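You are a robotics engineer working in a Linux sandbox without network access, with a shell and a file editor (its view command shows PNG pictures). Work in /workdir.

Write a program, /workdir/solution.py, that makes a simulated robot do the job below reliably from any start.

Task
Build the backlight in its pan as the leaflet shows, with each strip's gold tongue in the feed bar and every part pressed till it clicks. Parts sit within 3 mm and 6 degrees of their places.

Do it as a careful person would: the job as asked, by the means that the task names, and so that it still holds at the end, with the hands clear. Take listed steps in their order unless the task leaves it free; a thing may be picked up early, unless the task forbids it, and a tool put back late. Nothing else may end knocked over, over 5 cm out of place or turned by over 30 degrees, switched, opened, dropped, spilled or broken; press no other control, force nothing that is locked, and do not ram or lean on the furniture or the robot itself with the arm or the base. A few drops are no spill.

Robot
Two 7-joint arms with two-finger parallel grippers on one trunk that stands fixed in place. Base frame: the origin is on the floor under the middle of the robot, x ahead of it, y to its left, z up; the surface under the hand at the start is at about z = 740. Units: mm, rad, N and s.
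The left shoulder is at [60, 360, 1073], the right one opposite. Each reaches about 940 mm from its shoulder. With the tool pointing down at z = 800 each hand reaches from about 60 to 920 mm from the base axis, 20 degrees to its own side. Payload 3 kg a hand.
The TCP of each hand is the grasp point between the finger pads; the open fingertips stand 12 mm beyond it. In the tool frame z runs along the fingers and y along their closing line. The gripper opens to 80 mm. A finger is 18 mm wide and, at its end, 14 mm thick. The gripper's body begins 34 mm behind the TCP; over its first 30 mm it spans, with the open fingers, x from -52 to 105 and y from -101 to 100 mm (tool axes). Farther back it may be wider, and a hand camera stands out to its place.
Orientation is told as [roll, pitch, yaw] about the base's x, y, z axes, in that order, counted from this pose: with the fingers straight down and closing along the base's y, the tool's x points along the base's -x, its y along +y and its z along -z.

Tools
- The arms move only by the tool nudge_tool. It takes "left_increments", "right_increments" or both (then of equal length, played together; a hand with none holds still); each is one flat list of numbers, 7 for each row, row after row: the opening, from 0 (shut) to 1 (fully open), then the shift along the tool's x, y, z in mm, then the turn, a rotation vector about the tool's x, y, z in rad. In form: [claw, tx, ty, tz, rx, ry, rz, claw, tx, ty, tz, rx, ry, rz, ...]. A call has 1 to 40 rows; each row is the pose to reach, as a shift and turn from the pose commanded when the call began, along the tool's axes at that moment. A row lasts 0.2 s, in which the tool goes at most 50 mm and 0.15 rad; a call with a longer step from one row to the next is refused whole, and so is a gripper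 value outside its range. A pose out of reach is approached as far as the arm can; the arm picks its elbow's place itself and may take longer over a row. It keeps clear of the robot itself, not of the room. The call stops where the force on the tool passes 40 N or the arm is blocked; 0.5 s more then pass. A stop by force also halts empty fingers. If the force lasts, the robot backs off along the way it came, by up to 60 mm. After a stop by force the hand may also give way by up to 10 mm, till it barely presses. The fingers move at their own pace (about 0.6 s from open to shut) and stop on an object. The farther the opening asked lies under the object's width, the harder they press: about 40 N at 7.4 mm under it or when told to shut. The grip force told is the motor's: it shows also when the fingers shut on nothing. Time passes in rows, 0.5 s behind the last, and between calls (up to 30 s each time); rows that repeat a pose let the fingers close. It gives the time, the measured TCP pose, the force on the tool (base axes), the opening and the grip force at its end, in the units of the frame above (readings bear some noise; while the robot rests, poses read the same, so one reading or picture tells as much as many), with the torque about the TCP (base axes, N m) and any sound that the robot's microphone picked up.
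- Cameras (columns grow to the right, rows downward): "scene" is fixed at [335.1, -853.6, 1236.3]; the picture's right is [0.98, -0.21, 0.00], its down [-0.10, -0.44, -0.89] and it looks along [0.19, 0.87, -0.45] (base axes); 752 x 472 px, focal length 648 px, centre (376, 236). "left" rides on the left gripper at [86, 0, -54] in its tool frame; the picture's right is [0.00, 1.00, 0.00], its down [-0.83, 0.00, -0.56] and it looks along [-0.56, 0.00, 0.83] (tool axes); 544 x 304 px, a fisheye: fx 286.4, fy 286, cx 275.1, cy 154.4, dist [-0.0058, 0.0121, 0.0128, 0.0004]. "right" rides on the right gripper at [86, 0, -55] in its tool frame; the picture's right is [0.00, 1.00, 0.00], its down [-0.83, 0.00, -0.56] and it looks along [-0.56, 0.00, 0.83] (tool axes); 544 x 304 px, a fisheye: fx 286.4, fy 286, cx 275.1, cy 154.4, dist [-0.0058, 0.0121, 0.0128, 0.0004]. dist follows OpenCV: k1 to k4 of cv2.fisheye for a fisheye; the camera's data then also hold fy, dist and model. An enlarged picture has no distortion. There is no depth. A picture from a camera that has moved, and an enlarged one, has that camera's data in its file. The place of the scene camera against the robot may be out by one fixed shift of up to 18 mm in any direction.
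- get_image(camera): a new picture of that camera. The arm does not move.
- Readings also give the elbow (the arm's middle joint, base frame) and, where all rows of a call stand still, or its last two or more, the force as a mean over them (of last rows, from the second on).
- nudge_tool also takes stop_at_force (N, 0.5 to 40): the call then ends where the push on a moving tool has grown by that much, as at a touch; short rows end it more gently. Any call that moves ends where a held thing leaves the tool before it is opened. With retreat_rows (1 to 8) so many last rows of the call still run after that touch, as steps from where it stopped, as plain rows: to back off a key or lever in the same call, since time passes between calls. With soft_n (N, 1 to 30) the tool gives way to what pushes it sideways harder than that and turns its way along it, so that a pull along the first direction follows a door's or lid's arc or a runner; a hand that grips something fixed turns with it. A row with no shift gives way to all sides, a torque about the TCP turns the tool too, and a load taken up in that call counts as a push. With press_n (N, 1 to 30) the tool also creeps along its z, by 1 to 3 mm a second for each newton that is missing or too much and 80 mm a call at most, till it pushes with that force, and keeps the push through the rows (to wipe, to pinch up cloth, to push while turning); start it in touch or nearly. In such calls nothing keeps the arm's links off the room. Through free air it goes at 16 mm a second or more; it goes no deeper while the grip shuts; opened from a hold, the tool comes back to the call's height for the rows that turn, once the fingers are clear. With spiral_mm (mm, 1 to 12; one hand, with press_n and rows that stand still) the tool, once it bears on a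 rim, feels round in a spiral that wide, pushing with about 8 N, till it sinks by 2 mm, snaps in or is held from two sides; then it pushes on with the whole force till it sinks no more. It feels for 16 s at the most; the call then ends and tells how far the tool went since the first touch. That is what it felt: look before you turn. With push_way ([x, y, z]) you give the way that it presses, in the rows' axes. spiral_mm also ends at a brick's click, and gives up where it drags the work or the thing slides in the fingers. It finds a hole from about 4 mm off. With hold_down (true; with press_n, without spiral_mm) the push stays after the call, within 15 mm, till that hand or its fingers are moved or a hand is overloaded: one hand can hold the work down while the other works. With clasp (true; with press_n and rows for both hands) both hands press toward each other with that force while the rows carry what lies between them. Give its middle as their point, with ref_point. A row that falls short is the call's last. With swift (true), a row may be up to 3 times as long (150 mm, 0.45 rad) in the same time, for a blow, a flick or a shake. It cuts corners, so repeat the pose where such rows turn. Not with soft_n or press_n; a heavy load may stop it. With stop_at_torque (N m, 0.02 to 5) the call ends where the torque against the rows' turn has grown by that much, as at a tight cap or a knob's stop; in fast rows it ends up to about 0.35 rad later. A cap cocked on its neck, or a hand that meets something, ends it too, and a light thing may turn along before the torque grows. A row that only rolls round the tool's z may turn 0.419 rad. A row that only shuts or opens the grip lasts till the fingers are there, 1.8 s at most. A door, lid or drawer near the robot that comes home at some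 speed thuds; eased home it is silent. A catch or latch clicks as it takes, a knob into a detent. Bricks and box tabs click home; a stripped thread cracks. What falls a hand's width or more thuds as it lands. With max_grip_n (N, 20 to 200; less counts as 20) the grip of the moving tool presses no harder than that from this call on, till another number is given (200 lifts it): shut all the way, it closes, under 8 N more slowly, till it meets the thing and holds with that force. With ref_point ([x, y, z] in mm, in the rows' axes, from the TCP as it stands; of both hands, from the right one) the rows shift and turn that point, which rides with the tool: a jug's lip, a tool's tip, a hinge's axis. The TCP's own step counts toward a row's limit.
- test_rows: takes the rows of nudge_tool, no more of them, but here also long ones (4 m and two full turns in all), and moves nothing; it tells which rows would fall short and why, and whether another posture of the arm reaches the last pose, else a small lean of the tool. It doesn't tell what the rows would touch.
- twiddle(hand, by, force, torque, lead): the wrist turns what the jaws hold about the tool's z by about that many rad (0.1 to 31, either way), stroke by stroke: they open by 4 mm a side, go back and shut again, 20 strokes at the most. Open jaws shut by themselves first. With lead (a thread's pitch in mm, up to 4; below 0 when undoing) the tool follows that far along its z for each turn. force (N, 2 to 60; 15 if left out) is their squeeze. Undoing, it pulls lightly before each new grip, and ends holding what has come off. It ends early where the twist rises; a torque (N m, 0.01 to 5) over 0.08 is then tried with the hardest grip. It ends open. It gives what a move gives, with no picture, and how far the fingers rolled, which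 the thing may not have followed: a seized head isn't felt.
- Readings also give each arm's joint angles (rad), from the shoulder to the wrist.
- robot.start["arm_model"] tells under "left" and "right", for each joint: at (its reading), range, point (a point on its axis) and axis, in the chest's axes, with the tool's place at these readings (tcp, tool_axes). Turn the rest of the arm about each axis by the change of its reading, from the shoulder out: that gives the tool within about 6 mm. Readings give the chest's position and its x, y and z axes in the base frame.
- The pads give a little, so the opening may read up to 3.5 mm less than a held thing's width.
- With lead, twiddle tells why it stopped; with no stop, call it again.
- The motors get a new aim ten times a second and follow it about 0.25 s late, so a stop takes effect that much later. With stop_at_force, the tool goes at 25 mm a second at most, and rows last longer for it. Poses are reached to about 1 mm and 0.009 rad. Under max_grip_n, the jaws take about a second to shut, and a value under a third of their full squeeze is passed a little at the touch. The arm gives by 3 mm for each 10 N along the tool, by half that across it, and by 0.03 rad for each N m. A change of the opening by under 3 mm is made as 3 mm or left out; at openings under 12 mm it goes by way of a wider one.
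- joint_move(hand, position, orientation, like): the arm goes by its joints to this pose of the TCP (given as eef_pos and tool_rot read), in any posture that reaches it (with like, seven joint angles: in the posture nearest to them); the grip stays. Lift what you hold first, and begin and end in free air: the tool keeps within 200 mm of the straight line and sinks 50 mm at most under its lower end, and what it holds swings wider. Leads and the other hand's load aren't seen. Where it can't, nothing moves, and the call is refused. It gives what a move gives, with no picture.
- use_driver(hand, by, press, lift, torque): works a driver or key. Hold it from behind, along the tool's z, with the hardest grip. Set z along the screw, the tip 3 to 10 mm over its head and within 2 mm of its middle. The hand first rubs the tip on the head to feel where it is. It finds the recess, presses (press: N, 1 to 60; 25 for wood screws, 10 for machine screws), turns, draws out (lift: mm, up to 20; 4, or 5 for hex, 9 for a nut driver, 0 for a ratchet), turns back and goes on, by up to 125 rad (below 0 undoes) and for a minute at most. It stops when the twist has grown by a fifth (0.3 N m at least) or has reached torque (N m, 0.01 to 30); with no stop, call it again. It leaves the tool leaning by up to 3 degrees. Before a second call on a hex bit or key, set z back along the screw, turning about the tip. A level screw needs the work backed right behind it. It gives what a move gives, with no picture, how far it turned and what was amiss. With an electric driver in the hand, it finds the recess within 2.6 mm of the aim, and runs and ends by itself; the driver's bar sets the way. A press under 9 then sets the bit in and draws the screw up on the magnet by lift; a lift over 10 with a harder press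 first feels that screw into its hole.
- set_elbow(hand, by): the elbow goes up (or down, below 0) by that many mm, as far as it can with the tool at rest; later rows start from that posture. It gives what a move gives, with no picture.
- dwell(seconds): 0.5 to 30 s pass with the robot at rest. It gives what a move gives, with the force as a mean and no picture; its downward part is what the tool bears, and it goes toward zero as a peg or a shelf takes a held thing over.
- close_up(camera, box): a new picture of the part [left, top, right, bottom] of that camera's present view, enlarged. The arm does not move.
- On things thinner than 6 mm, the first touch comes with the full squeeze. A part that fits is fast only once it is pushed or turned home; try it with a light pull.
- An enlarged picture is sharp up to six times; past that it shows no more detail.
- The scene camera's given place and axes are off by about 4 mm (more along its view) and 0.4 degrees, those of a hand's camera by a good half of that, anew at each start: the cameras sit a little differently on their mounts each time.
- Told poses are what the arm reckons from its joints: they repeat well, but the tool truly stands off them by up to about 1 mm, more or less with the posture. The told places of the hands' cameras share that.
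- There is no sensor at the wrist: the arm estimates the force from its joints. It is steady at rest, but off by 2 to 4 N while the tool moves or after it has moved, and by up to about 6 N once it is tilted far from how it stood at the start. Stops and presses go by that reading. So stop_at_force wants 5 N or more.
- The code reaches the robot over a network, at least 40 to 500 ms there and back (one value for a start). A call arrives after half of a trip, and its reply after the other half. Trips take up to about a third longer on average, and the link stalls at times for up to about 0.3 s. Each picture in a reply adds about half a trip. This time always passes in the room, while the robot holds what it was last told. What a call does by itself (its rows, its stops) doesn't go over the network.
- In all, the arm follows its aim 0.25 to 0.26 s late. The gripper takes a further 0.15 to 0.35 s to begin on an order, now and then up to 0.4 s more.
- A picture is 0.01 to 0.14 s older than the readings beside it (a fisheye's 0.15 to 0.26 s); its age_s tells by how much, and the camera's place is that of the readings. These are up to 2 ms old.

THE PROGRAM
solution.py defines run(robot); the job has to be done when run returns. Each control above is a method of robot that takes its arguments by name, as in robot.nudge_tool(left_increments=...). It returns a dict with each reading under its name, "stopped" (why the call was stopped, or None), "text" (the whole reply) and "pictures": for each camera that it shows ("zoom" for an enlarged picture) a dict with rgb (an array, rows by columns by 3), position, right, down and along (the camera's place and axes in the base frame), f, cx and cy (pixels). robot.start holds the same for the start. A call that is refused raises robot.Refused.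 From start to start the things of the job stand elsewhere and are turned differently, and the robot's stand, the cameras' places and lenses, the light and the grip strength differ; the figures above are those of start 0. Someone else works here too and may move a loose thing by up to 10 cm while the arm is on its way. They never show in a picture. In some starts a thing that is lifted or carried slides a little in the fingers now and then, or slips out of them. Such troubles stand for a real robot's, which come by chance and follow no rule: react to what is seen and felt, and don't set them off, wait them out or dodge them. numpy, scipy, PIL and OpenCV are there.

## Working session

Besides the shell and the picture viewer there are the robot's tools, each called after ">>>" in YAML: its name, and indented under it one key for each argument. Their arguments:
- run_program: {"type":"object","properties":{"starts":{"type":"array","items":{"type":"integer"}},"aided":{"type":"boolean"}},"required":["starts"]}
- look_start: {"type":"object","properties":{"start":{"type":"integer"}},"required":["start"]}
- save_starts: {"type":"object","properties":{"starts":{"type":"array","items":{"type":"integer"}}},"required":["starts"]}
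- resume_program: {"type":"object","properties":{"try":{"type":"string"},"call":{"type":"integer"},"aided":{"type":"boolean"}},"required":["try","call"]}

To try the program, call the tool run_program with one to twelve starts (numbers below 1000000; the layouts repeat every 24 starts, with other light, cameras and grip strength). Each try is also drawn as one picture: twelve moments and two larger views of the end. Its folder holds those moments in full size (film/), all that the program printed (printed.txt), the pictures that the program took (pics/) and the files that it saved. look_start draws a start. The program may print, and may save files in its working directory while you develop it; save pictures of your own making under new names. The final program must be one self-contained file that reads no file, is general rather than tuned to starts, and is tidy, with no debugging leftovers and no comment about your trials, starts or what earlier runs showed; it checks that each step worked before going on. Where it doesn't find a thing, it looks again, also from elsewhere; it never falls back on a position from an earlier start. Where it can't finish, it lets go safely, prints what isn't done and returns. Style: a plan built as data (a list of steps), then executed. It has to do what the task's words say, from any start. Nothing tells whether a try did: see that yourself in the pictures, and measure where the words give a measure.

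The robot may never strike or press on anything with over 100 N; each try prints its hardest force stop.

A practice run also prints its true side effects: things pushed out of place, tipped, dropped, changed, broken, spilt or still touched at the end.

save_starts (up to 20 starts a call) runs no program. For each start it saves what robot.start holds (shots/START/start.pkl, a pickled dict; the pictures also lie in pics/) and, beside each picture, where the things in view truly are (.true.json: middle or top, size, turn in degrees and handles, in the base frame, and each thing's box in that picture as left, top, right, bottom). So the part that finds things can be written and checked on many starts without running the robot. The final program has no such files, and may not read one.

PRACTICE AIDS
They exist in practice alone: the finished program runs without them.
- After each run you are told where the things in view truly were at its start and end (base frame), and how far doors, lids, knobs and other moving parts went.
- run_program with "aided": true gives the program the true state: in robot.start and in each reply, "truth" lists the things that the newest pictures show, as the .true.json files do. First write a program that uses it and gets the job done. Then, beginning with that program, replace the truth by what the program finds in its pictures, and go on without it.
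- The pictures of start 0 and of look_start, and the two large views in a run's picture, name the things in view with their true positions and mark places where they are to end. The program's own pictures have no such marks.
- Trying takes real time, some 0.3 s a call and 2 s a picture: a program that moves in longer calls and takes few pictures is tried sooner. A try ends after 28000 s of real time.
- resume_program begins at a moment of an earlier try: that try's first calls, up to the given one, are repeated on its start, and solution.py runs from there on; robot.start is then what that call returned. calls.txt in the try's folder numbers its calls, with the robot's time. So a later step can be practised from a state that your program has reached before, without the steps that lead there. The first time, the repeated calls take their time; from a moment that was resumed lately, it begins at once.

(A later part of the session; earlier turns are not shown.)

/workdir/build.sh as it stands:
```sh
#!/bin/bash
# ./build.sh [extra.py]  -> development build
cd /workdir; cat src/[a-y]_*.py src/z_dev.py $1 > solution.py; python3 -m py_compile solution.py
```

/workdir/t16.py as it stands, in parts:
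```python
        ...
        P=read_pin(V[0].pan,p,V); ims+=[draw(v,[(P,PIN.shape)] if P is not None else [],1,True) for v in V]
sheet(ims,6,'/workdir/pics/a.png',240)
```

>>> run_program:
  starts: [288,289,290,291,292,293,294,295,296,297,298,299]

```text
start 288: the program ran to its end; ended at 847 s after 442 calls; force stops 0; side effects: none; picture: runs/040_start288/film.png
truly, at the start (base frame, mm): green feed bar middle [469.0, 40.0, 769.0], turned 0.0 degrees; short light strip middle [639.0, 104.0, 768.0], turned 0.0 degrees; short light strip middle [639.0, 150.0, 768.0], turned -180.0 degrees; short light strip middle [639.0, 196.0, 768.0], turned 0.0 degrees; short light strip middle [639.0, -284.0, 768.0], turned -180.0 degrees; white support pin middle [450.0, -289.0, 760.0], turned -145.0 degrees; white support pin middle [503.0, 43.0, 763.0], turned 81.0 degrees; white support pin middle [443.0, -80.0, 763.0], turned 1.0 degrees; white support pin middle [512.0, -132.0, 763.0], turned 133.0 degrees; white support pin middle [472.0, -364.0, 763.0], turned -75.0 degrees; black end rail middle [637.0, -332.0, 758.0], turned -90.0 degrees; black end rail middle [637.0, -378.0, 758.0], turned -90.0 degrees; screen care caddy middle [652.0, 335.0, 755.0], turned -90.0 degrees; backlight pan middle [635.0, -90.0, 765.0], turned -90.0 degrees; red screen brush middle [468.0, 322.0, 785.0], turned -90.0 degrees; green polish jar middle [472.0, 262.0, 769.0], turned -90.0 degrees
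truly, at the end (base frame, mm): green feed bar middle [635.0, 37.0, 765.0], turned -90.0 degrees; short light strip middle [563.0, -91.0, 768.0], turned -90.0 degrees; short light strip middle [611.0, -91.0, 768.0], turned -90.0 degrees; short light strip middle [659.0, -91.0, 768.0], turned -90.0 degrees; short light strip middle [707.0, -91.0, 768.0], turned -90.0 degrees; white support pin middle [587.0, -174.0, 768.0], turned 50.0 degrees; white support pin middle [683.0, -14.0, 768.0], turned 81.0 degrees; white support pin middle [635.0, -94.0, 768.0], turned 2.0 degrees; white support pin middle [683.0, -174.0, 768.0], turned 132.0 degrees; white support pin middle [587.0, -14.0, 768.0], turned -30.0 degrees; black end rail middle [635.0, 62.0, 776.0], turned -90.0 degrees; black end rail middle [635.0, -241.0, 776.0], turned -90.0 degrees; blue screen spray middle [472.0, -440.0, 795.0], turned -90.0 degrees; yellow swab tube middle [468.0, -498.0, 780.0], turned -90.0 degrees; red screen brush middle [468.0, 322.0, 785.0], turned -90.0 degrees; grey replacement remote middle [537.0, 555.0, 749.0], turned 2.0 degrees
Every part has clicked home.

start 289: the program ran to its end; ended at 888 s after 423 calls; force stops 0; side effects: none; picture: runs/040_start289/film.png
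truly, at the start (base frame, mm): green feed bar middle [419.0, -10.0, 769.0], turned 0.0 degrees; short light strip middle [589.0, 54.0, 768.0], turned 0.0 degrees; short light strip middle [589.0, 100.0, 768.0], turned -180.0 degrees; short light strip middle [589.0, 146.0, 768.0], turned 0.0 degrees; short light strip middle [589.0, -334.0, 768.0], turned -180.0 degrees; white support pin middle [440.0, -133.0, 763.0], turned 5.0 degrees; white support pin middle [447.0, -371.0, 763.0], turned -178.0 degrees; white support pin middle [454.0, -232.0, 763.0], turned -103.0 degrees; white support pin middle [385.0, -51.0, 763.0], turned 92.0 degrees; white support pin middle [453.0, -191.0, 763.0], turned -60.0 degrees; black end rail middle [587.0, -382.0, 758.0], turned -90.0 degrees; black end rail middle [587.0, -428.0, 758.0], turned -90.0 degrees; green polish jar middle [422.0, 212.0, 769.0], turned -90.0 degrees; blue screen spray middle [422.0, -490.0, 795.0], turned -90.0 degrees; red screen brush middle [418.0, 272.0, 785.0], turned -90.0 degrees; purple screen cloth middle [563.0, -550.0, 759.0], its own corners [[495.0, -459.0, 759.0], [568.0, -541.0, 741.0], [616.0, -595.0, 741.0], [592.0, -447.0, 740.0]], 24% lying open
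truly, at the end (base frame, mm): green feed bar middle [585.0, -13.0, 765.0], turned -90.0 degrees; short light strip middle [513.0, -141.0, 768.0], turned -90.0 degrees; short light strip middle [657.0, -141.0, 768.0], turned -90.0 degrees; short light strip middle [561.0, -141.0, 768.0], turned -90.0 degrees; short light strip middle [609.0, -141.0, 768.0], turned -90.0 degrees; white support pin middle [633.0, -64.0, 768.0], turned 5.0 degrees; white support pin middle [537.0, -224.0, 768.0], turned -133.0 degrees; white support pin middle [633.0, -224.0, 768.0], turned -104.0 degrees; white support pin middle [537.0, -64.0, 768.0], turned 96.0 degrees; white support pin middle [585.0, -144.0, 768.0], turned -61.0 degrees; black end rail middle [585.0, 12.0, 776.0], turned -90.0 degrees; black end rail middle [585.0, -291.0, 776.0], turned 90.0 degrees; blue screen spray middle [422.0, -490.0, 795.0], turned -90.0 degrees; yellow swab tube middle [418.0, -548.0, 780.0], turned -90.0 degrees; grey replacement remote middle [487.0, 505.0, 749.0], turned 2.0 degrees; red screen brush middle [418.0, 272.0, 785.0], turned -90.0 degrees
end rail at (0, -152) of the pan: the end rail does not lie in its seat
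Every part has clicked home.

start 290: the program ran to its end; ended at 856 s after 393 calls; force stops 0; side effects: none; picture: runs/040_start290/film.png
truly, at the start (base frame, mm): green feed bar middle [319.0, 40.0, 769.0], turned 0.0 degrees; short light strip middle [489.0, 104.0, 768.0], turned 0.0 degrees; short light strip middle [489.0, 150.0, 768.0], turned -180.0 degrees; short light strip middle [489.0, 196.0, 768.0], turned 0.0 degrees; short light strip middle [489.0, -284.0, 768.0], turned -180.0 degrees; white support pin middle [288.0, -9.0, 763.0], turned -94.0 degrees; white support pin middle [359.0, -244.0, 763.0], turned -108.0 degrees; white support pin middle [375.0, -360.0, 763.0], turned 87.0 degrees; white support pin middle [350.0, -144.0, 763.0], turned 156.0 degrees; white support pin middle [266.0, -224.0, 746.0], turned 88.0 degrees; black end rail middle [487.0, -332.0, 758.0], turned -90.0 degrees; black end rail middle [565.0, -369.0, 758.0], turned 94.0 degrees; blue screen spray middle [322.0, -440.0, 795.0], turned -90.0 degrees; backlight leaflet middle [732.0, -90.0, 885.0], turned -90.0 degrees; purple screen cloth middle [463.0, -500.0, 759.0], its own corners [[395.0, -409.0, 759.0], [468.0, -491.0, 741.0], [516.0, -545.0, 741.0], [492.0, -397.0, 740.0]], 24% lying open; yellow swab tube middle [318.0, -498.0, 780.0], turned -90.0 degrees
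truly, at the end (base frame, mm): green feed bar middle [485.0, 37.0, 765.0], turned -90.0 degrees; short light strip middle [413.0, -91.0, 768.0], turned -90.0 degrees; short light strip middle [509.0, -91.0, 768.0], turned -90.0 degrees; short light strip middle [557.0, -91.0, 768.0], turned -90.0 degrees; short light strip middle [461.0, -91.0, 768.0], turned -90.0 degrees; white support pin middle [485.0, -94.0, 768.0], turned -79.0 degrees; white support pin middle [533.0, -174.0, 768.0], turned -108.0 degrees; white support pin middle [437.0, -14.0, 768.0], turned 73.0 degrees; white support pin middle [533.0, -14.0, 768.0], turned 157.0 degrees; white support pin middle [437.0, -174.0, 768.0], turned -91.0 degrees; black end rail middle [485.0, 62.0, 776.0], turned -90.0 degrees; black end rail middle [485.0, -241.0, 776.0], turned 90.0 degrees; blue screen spray middle [322.0, -440.0, 795.0], turned -90.0 degrees; yellow swab tube middle [318.0, -498.0, 780.0], turned -90.0 degrees; red screen brush middle [318.0, 322.0, 785.0], turned -90.0 degrees; grey replacement remote middle [387.0, 555.0, 749.0], turned 2.0 degrees
Every part has clicked home.

start 291: the program ran to its end; ended at 668 s after 386 calls; force stops 0; side effects: none; picture: runs/040_start291/film.png
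truly, at the start (base frame, mm): green feed bar middle [319.0, 140.0, 769.0], turned 0.0 degrees; short light strip middle [489.0, 204.0, 768.0], turned 0.0 degrees; short light strip middle [489.0, 250.0, 768.0], turned 180.0 degrees; short light strip middle [489.0, 296.0, 768.0], turned 0.0 degrees; short light strip middle [489.0, -184.0, 768.0], turned 180.0 degrees; white support pin middle [358.0, 142.0, 763.0], turned -28.0 degrees; white support pin middle [334.0, 8.0, 763.0], turned -63.0 degrees; white support pin middle [345.0, -33.0, 763.0], turned 90.0 degrees; white support pin middle [292.0, -53.0, 763.0], turned 176.0 degrees; white support pin middle [364.0, -95.0, 763.0], turned -89.0 degrees; black end rail middle [487.0, -232.0, 758.0], turned -90.0 degrees; black end rail middle [487.0, -278.0, 758.0], turned -90.0 degrees; screen care caddy middle [502.0, 435.0, 755.0], turned -90.0 degrees; red screen brush middle [318.0, 422.0, 785.0], turned -90.0 degrees; green polish jar middle [322.0, 362.0, 769.0], turned -90.0 degrees; backlight pan middle [485.0, 10.0, 765.0], turned -90.0 degrees
truly, at the end (base frame, mm): green feed bar middle [485.0, 136.0, 765.0], turned 90.0 degrees; short light strip middle [413.0, 8.0, 768.0], turned -90.0 degrees; short light strip middle [509.0, 8.0, 768.0], turned -90.0 degrees; short light strip middle [557.0, 8.0, 768.0], turned -90.0 degrees; short light strip middle [461.0, 8.0, 768.0], turned -90.0 degrees; white support pin middle [533.0, 85.0, 768.0], turned -30.0 degrees; white support pin middle [485.0, 5.0, 768.0], turned -78.0 degrees; white support pin middle [533.0, -75.0, 768.0], turned 90.0 degrees; white support pin middle [437.0, 85.0, 768.0], turned 176.0 degrees; white support pin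 middle [437.0, -75.0, 768.0], turned -88.0 degrees; black end rail middle [485.0, 161.0, 776.0], turned -90.0 degrees; black end rail middle [485.0, -142.0, 776.0], turned -90.0 degrees; red screen brush middle [318.0, 422.0, 785.0], turned -90.0 degrees; yellow swab tube middle [318.0, -398.0, 780.0], turned -90.0 degrees; blue screen spray middle [322.0, -340.0, 795.0], turned -90.0 degrees; green polish jar middle [322.0, 362.0, 769.0], turned -90.0 degrees
Every part has clicked home.

start 292: the program ran to its end; ended at 798 s after 367 calls; force stops 0; side effects: none; picture: runs/040_start292/film.png
truly, at the start (base frame, mm): green feed bar middle [469.0, 140.0, 769.0], turned 0.0 degrees; short light strip middle [639.0, 204.0, 768.0], turned 0.0 degrees; short light strip middle [639.0, 250.0, 768.0], turned -180.0 degrees; short light strip middle [639.0, 296.0, 768.0], turned 0.0 degrees; short light strip middle [639.0, -184.0, 768.0], turned -180.0 degrees; white support pin middle [512.0, 163.0, 763.0], turned 22.0 degrees; white support pin middle [511.0, -58.0, 763.0], turned 63.0 degrees; white support pin middle [519.0, -258.0, 763.0], turned -65.0 degrees; white support pin middle [515.0, -96.0, 763.0], turned 37.0 degrees; white support pin middle [472.0, -133.0, 763.0], turned 84.0 degrees; black end rail middle [637.0, -232.0, 758.0], turned -90.0 degrees; black end rail middle [637.0, -278.0, 758.0], turned -90.0 degrees; green polish jar middle [472.0, 362.0, 769.0], turned -90.0 degrees; orange dust blower middle [782.0, -355.0, 792.0], turned -90.0 degrees; purple screen cloth middle [613.0, -400.0, 759.0], its own corners [[545.0, -309.0, 759.0], [618.0, -391.0, 741.0], [666.0, -445.0, 741.0], [641.0, -297.0,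 740.0]], 24% lying open; red screen brush middle [468.0, 422.0, 785.0], turned -90.0 degrees
truly, at the end (base frame, mm): green feed bar middle [635.0, 137.0, 765.0], turned 90.0 degrees; short light strip middle [563.0, 9.0, 768.0], turned -90.0 degrees; short light strip middle [659.0, 9.0, 768.0], turned -90.0 degrees; short light strip middle [707.0, 9.0, 768.0], turned -90.0 degrees; short light strip middle [611.0, 9.0, 768.0], turned -90.0 degrees; white support pin middle [683.0, 86.0, 768.0], turned 22.0 degrees; white support pin middle [635.0, 6.0, 768.0], turned 63.0 degrees; white support pin middle [587.0, 86.0, 768.0], turned -80.0 degrees; white support pin middle [683.0, -74.0, 768.0], turned 39.0 degrees; white support pin middle [587.0, -74.0, 768.0], turned -21.0 degrees; black end rail middle [635.0, 162.0, 776.0], turned -90.0 degrees; black end rail middle [635.0, -141.0, 776.0], turned 90.0 degrees; red screen brush middle [468.0, 422.0, 785.0], turned -90.0 degrees; yellow swab tube middle [468.0, -398.0, 780.0], turned -90.0 degrees; green polish jar middle [472.0, 362.0, 769.0], turned -90.0 degrees; blue screen spray middle [472.0, -340.0, 795.0], turned -90.0 degrees
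Every part has clicked home.

start 293: the program ran to its end; ended at 953 s after 532 calls; force stops 0; side effects: none; picture: runs/040_start293/film.png
truly, at the start (base frame, mm): green feed bar middle [469.0, 40.0, 769.0], turned 0.0 degrees; short light strip middle [639.0, 104.0, 768.0], turned 0.0 degrees; short light strip middle [639.0, 150.0, 768.0], turned -180.0 degrees; short light strip middle [639.0, 196.0, 768.0], turned 0.0 degrees; short light strip middle [639.0, -284.0, 768.0], turned -180.0 degrees; white support pin middle [540.0, -333.0, 763.0], turned 87.0 degrees; white support pin middle [568.0, -337.0, 763.0], turned 1.0 degrees; white support pin middle [508.0, -95.0, 763.0], turned -58.0 degrees; white support pin middle [491.0, -126.0, 763.0], turned -18.0 degrees; white support pin middle [437.0, -199.0, 763.0], turned -142.0 degrees; black end rail middle [684.0, -333.0, 758.0], turned 81.0 degrees; black end rail middle [637.0, -378.0, 758.0], turned -90.0 degrees; green polish jar middle [472.0, 262.0, 769.0], turned -90.0 degrees; red screen brush middle [468.0, 322.0, 785.0], turned -90.0 degrees; blue screen spray middle [472.0, -440.0, 795.0], turned -90.0 degrees; backlight pan middle [635.0, -90.0, 765.0], turned -90.0 degrees
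truly, at the end (base frame, mm): green feed bar middle [635.0, 37.0, 765.0], turned -90.0 degrees; short light strip middle [563.0, -91.0, 768.0], turned -90.0 degrees; short light strip middle [611.0, -91.0, 768.0], turned -90.0 degrees; short light strip middle [659.0, -91.0, 768.0], turned -90.0 degrees; short light strip middle [707.0, -91.0, 768.0], turned -90.0 degrees; white support pin middle [587.0, -14.0, 768.0], turned 86.0 degrees; white support pin middle [587.0, -174.0, 768.0], turned 1.0 degrees; white support pin middle [683.0, -174.0, 768.0], turned -58.0 degrees; white support pin middle [683.0, -14.0, 768.0], turned -32.0 degrees; white support pin middle [635.0, -94.0, 768.0], turned -140.0 degrees; black end rail middle [635.0, 62.0, 776.0], turned 90.0 degrees; black end rail middle [635.0, -241.0, 776.0], turned -90.0 degrees; blue screen spray middle [472.0, -440.0, 795.0], turned -90.0 degrees; yellow swab tube middle [468.0, -498.0, 780.0], turned -90.0 degrees; red screen brush middle [468.0, 322.0, 785.0], turned -90.0 degrees; grey replacement remote middle [537.0, 555.0, 749.0], turned 2.0 degrees
end rail at (0, 152) of the pan: the end rail does not go into its seat
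end rail at (0, 152) of the pan: the end rail does not lie in its seat
Every part has clicked home.

start 294: the program ran to its end; ended at 1983 s after 664 calls; force stops 0; side effects: none; picture: runs/040_start294/film.png
truly, at the start (base frame, mm): green feed bar middle [419.0, 90.0, 769.0], turned 0.0 degrees; short light strip middle [589.0, 154.0, 768.0], turned 0.0 degrees; short light strip middle [589.0, 200.0, 768.0], turned -180.0 degrees; short light strip middle [589.0, 246.0, 768.0], turned 0.0 degrees; short light strip middle [589.0, -234.0, 768.0], turned -180.0 degrees; white support pin middle [466.0, -97.0, 763.0], turned 85.0 degrees; white support pin middle [387.0, 132.0, 763.0], turned -124.0 degrees; white support pin middle [386.0, -286.0, 763.0], turned 124.0 degrees; white support pin middle [406.0, -243.0, 763.0], turned 156.0 degrees; white support pin middle [391.0, 2.0, 763.0], turned -180.0 degrees; black end rail middle [587.0, -282.0, 758.0], turned -90.0 degrees; black end rail middle [500.0, -323.0, 758.0], turned -89.0 degrees; backlight pan middle [585.0, -40.0, 765.0], turned -90.0 degrees; backlight leaflet middle [832.0, -40.0, 885.0], turned -90.0 degrees; green job board middle [657.0, -40.0, 752.0], turned -90.0 degrees; orange dust blower middle [732.0, -405.0, 792.0], turned -90.0 degrees
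truly, at the end (base frame, mm): green feed bar middle [585.0, 86.0, 765.0], turned -90.0 degrees; short light strip middle [588.0, 158.0, 767.0], turned 24.0 degrees; short light strip middle [591.0, 122.0, 769.0], turned -176.0 degrees; short light strip middle [657.0, -42.0, 768.0], turned -90.0 degrees; short light strip middle [609.0, -42.0, 768.0], turned -90.0 degrees; white support pin middle [466.0, -97.0, 763.0], turned 85.0 degrees; white support pin middle [387.0, 132.0, 763.0], turned -124.0 degrees; white support pin middle [386.0, -286.0, 763.0], turned 124.0 degrees; white support pin middle [406.0, -243.0, 763.0], turned 156.0 degrees; white support pin middle [391.0, 2.0, 763.0], turned -180.0 degrees; black end rail middle [587.0, -282.0, 758.0], turned -90.0 degrees; black end rail middle [500.0, -323.0, 758.0], turned -89.0 degrees; yellow swab tube middle [418.0, -448.0, 780.0], turned -90.0 degrees; blue screen spray middle [422.0, -390.0, 795.0], turned -90.0 degrees; red screen brush middle [418.0, 372.0, 785.0], turned -90.0 degrees; green polish jar middle [422.0, 312.0, 769.0], turned -90.0 degrees
light strip at (24, -2) of the pan: the left arm was stopped in row 9 (left hand): the held thing left the tool; the commanded pose is now the measured one
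light strip at (-24, -2) of the pan: the fingers did not get hold of the light strip
light strip at (-24, -2) of the pan: the fingers did not get hold of the light strip
light strip at (-24, -2) of the pan: no light strip is to be seen
light strip at (-24, -2) of the pan: no light strip is to be seen
light strip at (-24, -2) of the pan: no light strip is to be seen
light strip at (-24, -2) of the pan: no light strip is to be seen
light strip at (-24, -2) of the pan: no light strip is to be seen
light strip at (-24, -2) of the pan: no light strip is to be seen
Not done: light strip at (-24, -2) of the pan; light strip at (-72, -2) of the pan; support pin at (48, 75) of the pan; support pin at (48, -85) of the pan; support pin at (0, -5) of the pan; support pin at (-48, 75) of the pan; support pin at (-48, -85) of the pan; end rail at (0, 152) of the pan; end rail at (0, -152) of the pan

start 295: the program ran to its end; ended at 891 s after 481 calls; force stops 0; side effects: none; picture: runs/040_start295/film.png
truly, at the start (base frame, mm): green feed bar middle [469.0, 140.0, 769.0], turned 0.0 degrees; short light strip middle [639.0, 204.0, 768.0], turned 0.0 degrees; short light strip middle [639.0, 250.0, 768.0], turned 180.0 degrees; short light strip middle [639.0, 296.0, 768.0], turned 0.0 degrees; short light strip middle [639.0, -184.0, 768.0], turned 180.0 degrees; white support pin middle [449.0, -66.0, 763.0], turned 67.0 degrees; white support pin middle [475.0, 26.0, 763.0], turned 157.0 degrees; white support pin middle [497.0, -73.0, 763.0], turned 103.0 degrees; white support pin middle [514.0, 50.0, 763.0], turned -106.0 degrees; white support pin middle [505.0, -103.0, 763.0], turned -24.0 degrees; black end rail middle [637.0,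 -232.0, 758.0], turned -90.0 degrees; black end rail middle [637.0, -278.0, 758.0], turned -90.0 degrees; green polish jar middle [472.0, 362.0, 769.0], turned -90.0 degrees; red screen brush middle [468.0, 422.0, 785.0], turned -90.0 degrees; blue screen spray middle [472.0, -340.0, 795.0], turned -90.0 degrees; screen care caddy middle [652.0, 435.0, 755.0], turned -90.0 degrees
truly, at the end (base frame, mm): green feed bar middle [634.0, 135.0, 765.0], turned 90.0 degrees; short light strip middle [563.0, 7.0, 768.0], turned -90.0 degrees; short light strip middle [611.0, 7.0, 768.0], turned -90.0 degrees; short light strip middle [707.0, 8.0, 768.0], turned -90.0 degrees; short light strip middle [659.0, 7.0, 768.0], turned -90.0 degrees; white support pin middle [587.0, 84.0, 768.0], turned 66.0 degrees; white support pin middle [635.0, 4.0, 768.0], turned 153.0 degrees; white support pin middle [587.0, -76.0, 768.0], turned 47.0 degrees; white support pin middle [683.0, 85.0, 768.0], turned -105.0 degrees; white support pin middle [683.0, -75.0, 768.0], turned -25.0 degrees; black end rail middle [634.0, 161.0, 776.0], turned -90.0 degrees; black end rail middle [635.0, -142.0, 776.0], turned -90.0 degrees; red screen brush middle [468.0, 422.0, 785.0], turned -90.0 degrees; yellow swab tube middle [468.0, -398.0, 780.0], turned -90.0 degrees; blue screen spray middle [472.0, -340.0, 795.0], turned -90.0 degrees; green polish jar middle [472.0, 362.0, 769.0], turned -90.0 degrees
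support pin at (-48, -85) of the pan: no support pin is to be seen
end rail at (0, 152) of the pan: the right arm was stopped in row 10 (right hand): the force on the tool changed by as much as was asked; the commanded pose now lies on the row's line, as far along as the tool got
Every part has clicked home.

start 296: the program ran to its end; ended at 1012 s after 562 calls; force stops 0; side effects: none; picture: runs/040_start296/film.png
truly, at the start (base frame, mm): green feed bar middle [319.0, 90.0, 769.0], turned 0.0 degrees; short light strip middle [489.0, 154.0, 768.0], turned 0.0 degrees; short light strip middle [489.0, 200.0, 768.0], turned -180.0 degrees; short light strip middle [489.0, 246.0, 768.0], turned 0.0 degrees; short light strip middle [489.0, -234.0, 768.0], turned -180.0 degrees; white support pin middle [341.0, -54.0, 763.0], turned -9.0 degrees; white support pin middle [326.0, -196.0, 763.0], turned 31.0 degrees; white support pin middle [363.0, -129.0, 763.0], turned -18.0 degrees; white support pin middle [285.0, -178.0, 763.0], turned 58.0 degrees; white support pin middle [362.0, -158.0, 763.0], turned -87.0 degrees; black end rail middle [487.0, -282.0, 758.0], turned -90.0 degrees; black end rail middle [487.0, -328.0, 758.0], turned -90.0 degrees; orange dust blower middle [632.0, -405.0, 792.0], turned -90.0 degrees; backlight leaflet middle [732.0, -40.0, 885.0], turned -90.0 degrees; screen care caddy middle [502.0, 385.0, 755.0], turned -90.0 degrees; caddy leaflet middle [747.0, 490.0, 873.0], turned -90.0 degrees
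truly, at the end (base frame, mm): green feed bar middle [485.0, 86.0, 765.0], turned -90.0 degrees; short light strip middle [461.0, -42.0, 768.0], turned -90.0 degrees; short light strip middle [413.0, -43.0, 768.0], turned -90.0 degrees; short light strip middle [557.0, -42.0, 768.0], turned -90.0 degrees; short light strip middle [509.0, -42.0, 768.0], turned -90.0 degrees; white support pin middle [533.0, 35.0, 768.0], turned -10.0 degrees; white support pin middle [437.0, 34.0, 768.0], turned -43.0 degrees; white support pin middle [485.0, -45.0, 768.0], turned -17.0 degrees; white support pin middle [438.0, -126.0, 768.0], turned 59.0 degrees; white support pin middle [534.0, -125.0, 768.0], turned -133.0 degrees; black end rail middle [485.0, 111.0, 776.0], turned -90.0 degrees; black end rail middle [486.0, -192.0, 776.0], turned -90.0 degrees; yellow swab tube middle [318.0, -448.0, 780.0], turned -90.0 degrees; blue screen spray middle [322.0, -390.0, 795.0], turned -90.0 degrees; red screen brush middle [318.0, 372.0, 785.0], turned -90.0 degrees; purple screen cloth middle [463.0, -450.0, 759.0], its own corners [[395.0, -359.0, 759.0], [468.0, -441.0, 741.0], [516.0, -495.0, 741.0], [492.0, -347.0, 740.0]], 24% lying open
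light strip at (24, -2) of the pan: the left arm was stopped in row 8 (left hand): the held thing left the tool; the commanded pose is now the measured one
light strip at (-72, -2) of the pan: the light strip is no longer where it was seen
end rail at (0, -152) of the pan: the end rail does not lie in its seat
Every part has clicked home.

start 297: the program ran to its end; ended at 961 s after 471 calls; force stops 0; side effects: none; picture: runs/040_start297/film.png
truly, at the start (base frame, mm): green feed bar middle [519.0, 190.0, 769.0], turned 0.0 degrees; short light strip middle [689.0, 254.0, 768.0], turned 0.0 degrees; short light strip middle [689.0, 300.0, 768.0], turned -180.0 degrees; short light strip middle [689.0, 346.0, 768.0], turned 0.0 degrees; short light strip middle [689.0, -134.0, 768.0], turned -180.0 degrees; white support pin middle [554.0, -37.0, 763.0], turned 97.0 degrees; white support pin middle [546.0, -83.0, 763.0], turned -39.0 degrees; white support pin middle [488.0, 25.0, 763.0], turned -128.0 degrees; white support pin middle [536.0, -188.0, 763.0], turned 77.0 degrees; white support pin middle [565.0, -221.0, 763.0], turned -11.0 degrees; black end rail middle [685.0, -172.0, 758.0], turned 84.0 degrees; black end rail middle [696.0, -228.0, 758.0], turned -94.0 degrees; blue screen spray middle [522.0, -290.0, 795.0], turned -90.0 degrees; yellow swab tube middle [518.0, -348.0, 780.0], turned -90.0 degrees; green polish jar middle [522.0, 412.0, 769.0], turned -90.0 degrees; purple screen cloth middle [663.0, -350.0, 759.0], its own corners [[595.0, -259.0, 759.0], [668.0, -341.0, 741.0], [716.0, -395.0, 741.0], [691.0, -247.0, 740.0]], 24% lying open
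truly, at the end (base frame, mm): green feed bar middle [685.0, 187.0, 765.0], turned 90.0 degrees; short light strip middle [661.0, 59.0, 768.0], turned -90.0 degrees; short light strip middle [709.0, 59.0, 768.0], turned -90.0 degrees; short light strip middle [757.0, 59.0, 768.0], turned -90.0 degrees; short light strip middle [613.0, 59.0, 768.0], turned -90.0 degrees; white support pin middle [733.0, 136.0, 768.0], turned 97.0 degrees; white support pin middle [637.0, -24.0, 768.0], turned -117.0 degrees; white support pin middle [733.0, -24.0, 768.0], turned -129.0 degrees; white support pin middle [685.0, 56.0, 768.0], turned 120.0 degrees; white support pin middle [637.0, 136.0, 768.0], turned -27.0 degrees; black end rail middle [685.0, 212.0, 776.0], turned 90.0 degrees; black end rail middle [685.0, -91.0, 776.0], turned -90.0 degrees; red screen brush middle [518.0, 472.0, 785.0], turned -90.0 degrees; green polish jar middle [522.0, 412.0, 769.0], turned -90.0 degrees; yellow swab tube middle [518.0, -348.0, 780.0], turned -90.0 degrees; blue screen spray middle [522.0, -290.0, 795.0], turned -90.0 degrees
support pin at (48, -85) of the pan: the support pin is no longer where it was seen
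Every part has clicked home.

start 298: the program ran to its end; ended at 826 s after 454 calls; force stops 0; side effects: none; picture: runs/040_start298/film.png
truly, at the start (base frame, mm): green feed bar middle [369.0, 40.0, 769.0], turned 0.0 degrees; short light strip middle [539.0, 104.0, 768.0], turned 0.0 degrees; short light strip middle [539.0, 150.0, 768.0], turned 180.0 degrees; short light strip middle [539.0, 196.0, 768.0], turned 0.0 degrees; short light strip middle [539.0, -284.0, 768.0], turned 180.0 degrees; white support pin middle [404.0, -93.0, 763.0], turned -139.0 degrees; white support pin middle [397.0, -192.0, 763.0], turned -164.0 degrees; white support pin middle [343.0, -230.0, 763.0], turned 123.0 degrees; white support pin middle [340.0, -94.0, 763.0], turned 116.0 degrees; white support pin middle [390.0, -119.0, 758.0], turned 113.0 degrees; black end rail middle [537.0, -332.0, 758.0], turned -90.0 degrees; black end rail middle [537.0, -378.0, 758.0], turned -90.0 degrees; screen care caddy middle [552.0, 335.0, 755.0], turned -90.0 degrees; green polish jar middle [372.0, 262.0, 769.0], turned -90.0 degrees; red screen brush middle [368.0, 322.0, 785.0], turned -90.0 degrees; backlight pan middle [535.0, -90.0, 765.0], turned -90.0 degrees
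truly, at the end (base frame, mm): green feed bar middle [535.0, 37.0, 765.0], turned -90.0 degrees; short light strip middle [463.0, -91.0, 768.0], turned -90.0 degrees; short light strip middle [607.0, -91.0, 768.0], turned -90.0 degrees; short light strip middle [559.0, -91.0, 768.0], turned -90.0 degrees; short light strip middle [511.0, -91.0, 768.0], turned -90.0 degrees; white support pin middle [487.0, -14.0, 768.0], turned -154.0 degrees; white support pin middle [583.0, -174.0, 768.0], turned -164.0 degrees; white support pin middle [535.0, -94.0, 768.0], turned 122.0 degrees; white support pin middle [583.0, -14.0, 768.0], turned 117.0 degrees; white support pin middle [487.0, -174.0, 768.0], turned 1.0 degrees; black end rail middle [535.0, 62.0, 776.0], turned -90.0 degrees; black end rail middle [535.0, -241.0, 776.0], turned -90.0 degrees; blue screen spray middle [372.0, -440.0, 795.0], turned -90.0 degrees; yellow swab tube middle [368.0, -498.0, 780.0], turned -90.0 degrees; red screen brush middle [368.0, 322.0, 785.0], turned -90.0 degrees; grey replacement remote middle [437.0, 555.0, 749.0], turned 2.0 degrees
light strip at (24, -2) of the pan: the left arm was stopped in row 11 (left hand): the held thing left the tool; the commanded pose is now the measured one
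Every part has clicked home.

start 299: the program ran to its end; ended at 769 s after 392 calls; force stops 0; side effects: none; picture: runs/040_start299/film.png
truly, at the start (base frame, mm): green feed bar middle [519.0, 40.0, 769.0], turned 0.0 degrees; short light strip middle [689.0, 104.0, 768.0], turned 0.0 degrees; short light strip middle [689.0, 150.0, 768.0], turned -180.0 degrees; short light strip middle [689.0, 196.0, 768.0], turned 0.0 degrees; short light strip middle [689.0, -284.0, 768.0], turned -180.0 degrees; white support pin middle [497.0, -153.0, 763.0], turned -30.0 degrees; white support pin middle [550.0, -35.0, 763.0], turned -6.0 degrees; white support pin middle [491.0, -303.0, 763.0], turned -159.0 degrees; white support pin middle [558.0, -108.0, 763.0], turned 172.0 degrees; white support pin middle [516.0, -374.0, 763.0], turned -138.0 degrees; black end rail middle [687.0, -332.0, 758.0], turned -90.0 degrees; black end rail middle [687.0, -378.0, 758.0], turned -90.0 degrees; green polish jar middle [522.0, 262.0, 769.0], turned -90.0 degrees; red screen brush middle [518.0, 322.0, 785.0], turned -90.0 degrees; blue screen spray middle [522.0, -440.0, 795.0], turned -90.0 degrees; backlight pan middle [685.0, -90.0, 765.0], turned -90.0 degrees
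truly, at the end (base frame, mm): green feed bar middle [685.0, 37.0, 765.0], turned 90.0 degrees; short light strip middle [613.0, -91.0, 768.0], turned -90.0 degrees; short light strip middle [661.0, -91.0, 768.0], turned -90.0 degrees; short light strip middle [709.0, -91.0, 768.0], turned -90.0 degrees; short light strip middle [757.0, -91.0, 768.0], turned -90.0 degrees; white support pin middle [733.0, -174.0, 768.0], turned -30.0 degrees; white support pin middle [685.0, -94.0, 768.0], turned 9.0 degrees; white support pin middle [637.0, -14.0, 768.0], turned -157.0 degrees; white support pin middle [733.0, -14.0, 768.0], turned 171.0 degrees; white support pin middle [637.0, -174.0, 768.0], turned 161.0 degrees; black end rail middle [685.0, 62.0, 776.0], turned -90.0 degrees; black end rail middle [685.0, -241.0, 776.0], turned -90.0 degrees; yellow swab tube middle [518.0, -498.0, 780.0], turned -90.0 degrees; blue screen spray middle [522.0, -440.0, 795.0], turned -90.0 degrees; red screen brush middle [518.0, 322.0, 785.0], turned -90.0 degrees; grey replacement remote middle [587.0, 555.0, 749.0], turned 2.0 degrees
Every part has clicked home.
```

```bash
cd /workdir && ls runs/040_start294/pics | wc -l; ls runs/040_start294/pics | sed -n '1,6p'; grep -n "stopped\|left the" runs/040_start295/calls.txt | tail -3 | cut -c1-200; head -3 runs/040_start294/calls.txt | cut -c1-200; python - <<'P'
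import glob,cv2,numpy as np
F=sorted(glob.glob('/workdir/runs/040_start294/pics/*.png'))
ims=[]
for i in (23,26,35,36,47,48):
    im=cv2.imread(F[i])[::-1,::-1]; im=cv2.resize(im,(520,int(520*im.shape[0]/im.shape[1]))); im=cv2.resize(im,(520,440)); cv2.putText(im,F[i].split('/')[-1],(5,25),0,.7,(0,255,255),2); ims.append(im)
cv2.imwrite('/workdir/pics/a.png',np.vstack([np.hstack(ims[:3]),np.hstack(ims[3:])]))
P
```

```text
542
000_left.json
000_left.png
000_right.json
000_right.png
000_scene.json
000_scene.png
1 3.5 s nudge_tool
2 6.4 s nudge_tool
3 10.0 s nudge_tool
```

View /workdir/pics/a.png

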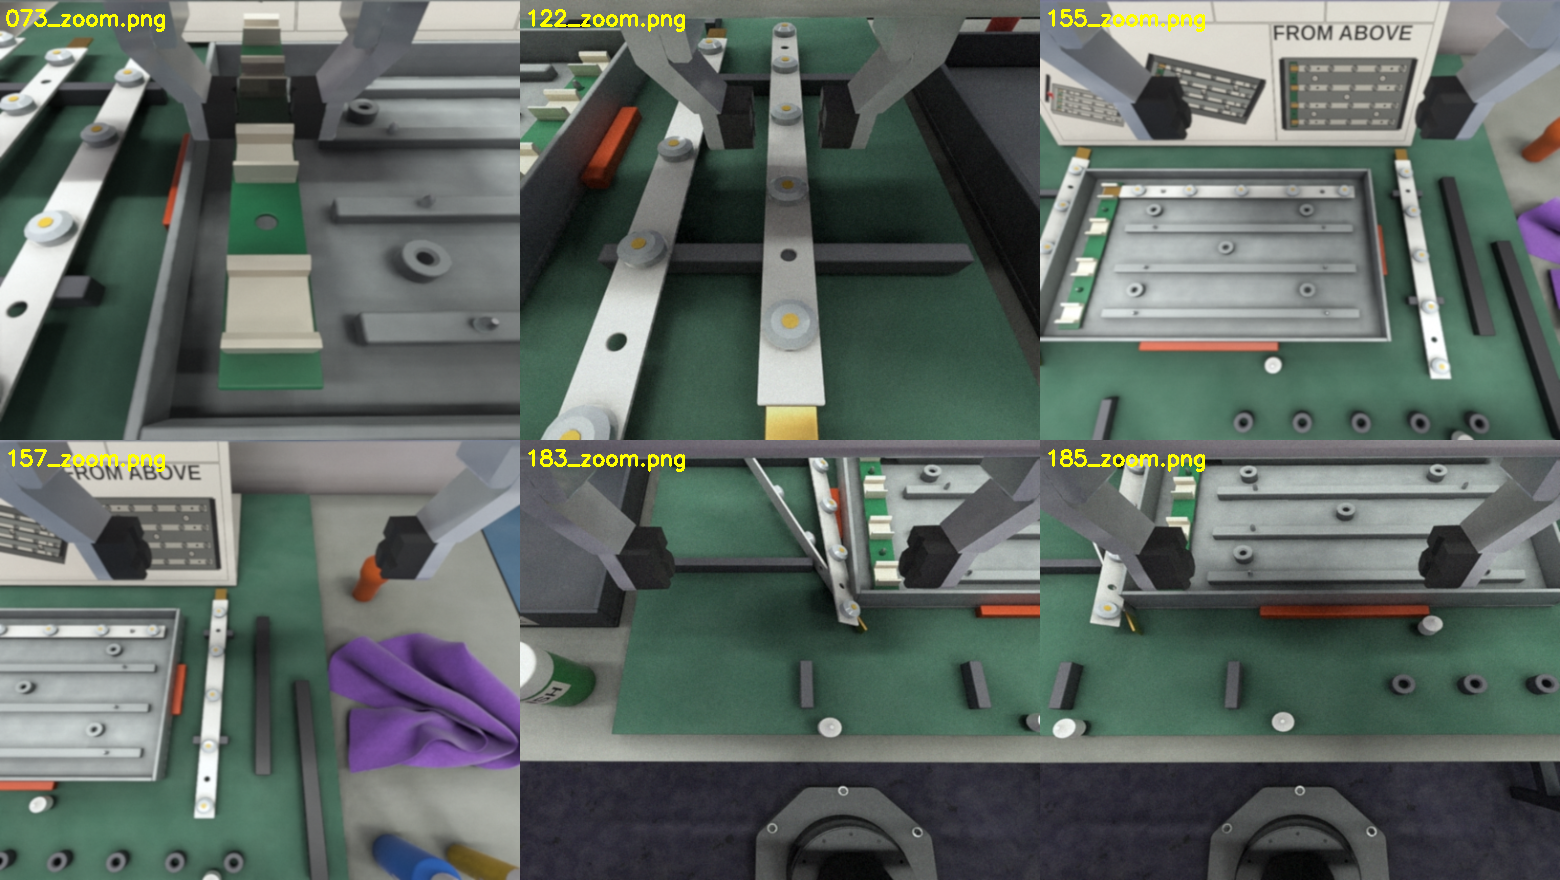

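```bash
cd /workdir && cat > shp.py <<'P'
import glob,cv2,numpy as np,sys
run=sys.argv[1]; W=int(sys.argv[2]); F=sorted(glob.glob(f'/workdir/runs/{run.replace("_","_start")}/pics/*.png'))
ims=[]
for i in map(int,sys.argv[3:]):
    im=cv2.resize(cv2.imread(F[i])[::-1,::-1],(W,W*11//13)); cv2.putText(im,f'{i}:'+F[i].split('/')[-1][:3],(5,25),0,.7,(0,255,255),2); ims.append(im)
while len(ims)%3: ims.append(0*im)
cv2.imwrite('/workdir/pics/a.png',np.vstack([np.hstack(ims[k:k+3]) for k in range(0,len(ims),3)]))
P
ls runs/040_start294/pics/*.png | sed -n '24,85p' | sed 's/.*\///;s/_zoom.png//' | tr '\n' ' '; python shp.py 040_294 480 30 31 51 59 60 61
```

```text
073 097 104 122 136 138 141 143 145 149 151 153 155 157 160 162 164 166 168 172 174 176 178 180 183 185 187 189 191 195 197 199 201 203 207 222 236 247 250 252 254 256 259 261 264 266 268 271 273 275 277 279 282 284 286 288 291 294 296 298 300 302 
```

View /workdir/pics/a.png

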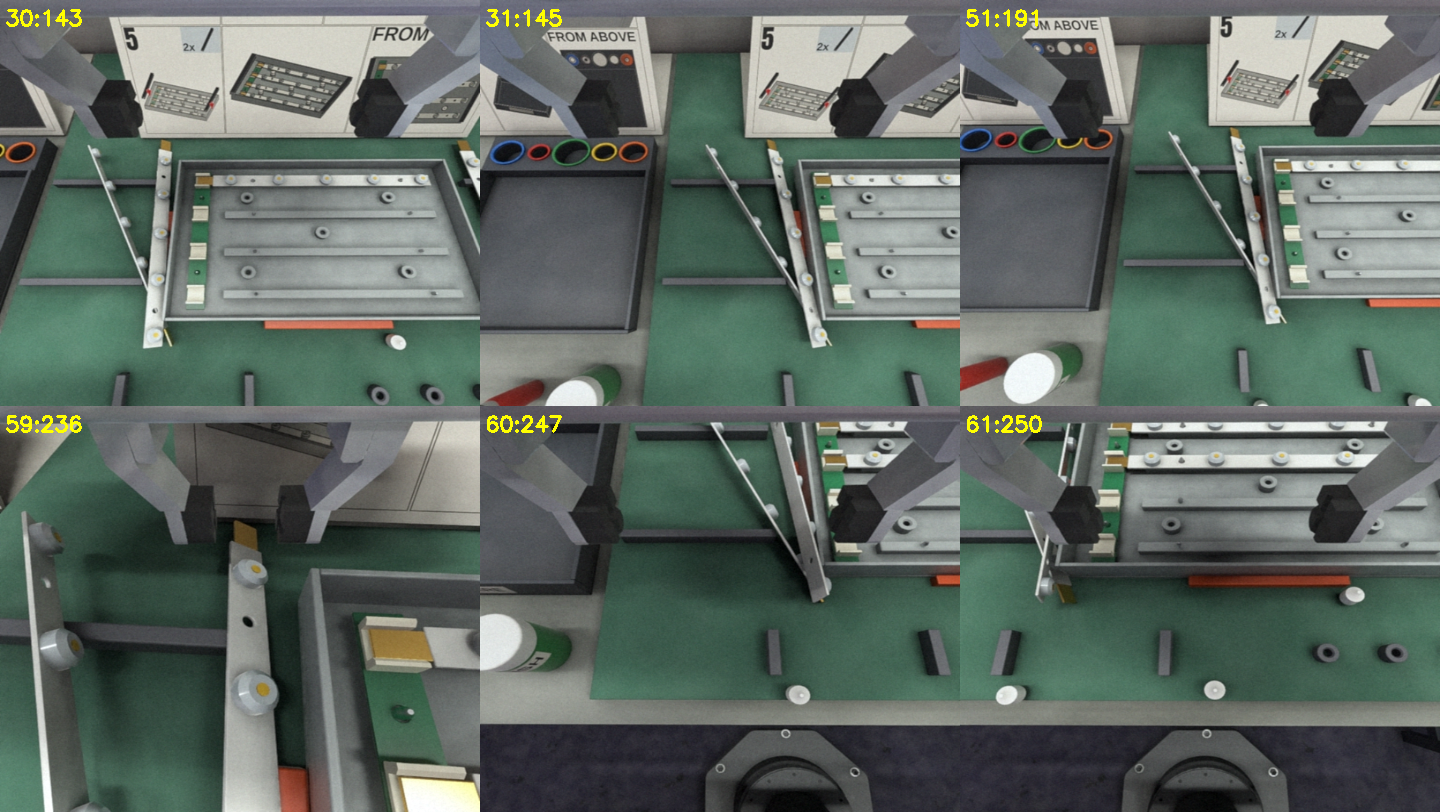

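```bash
cd /workdir && cp -r src src_040 && ./build.sh && tail -3 solution.py
```

```text
_install = Job.install
def install(self, step): LOG(str(step)); _install(self, step)
Job.install = install
```

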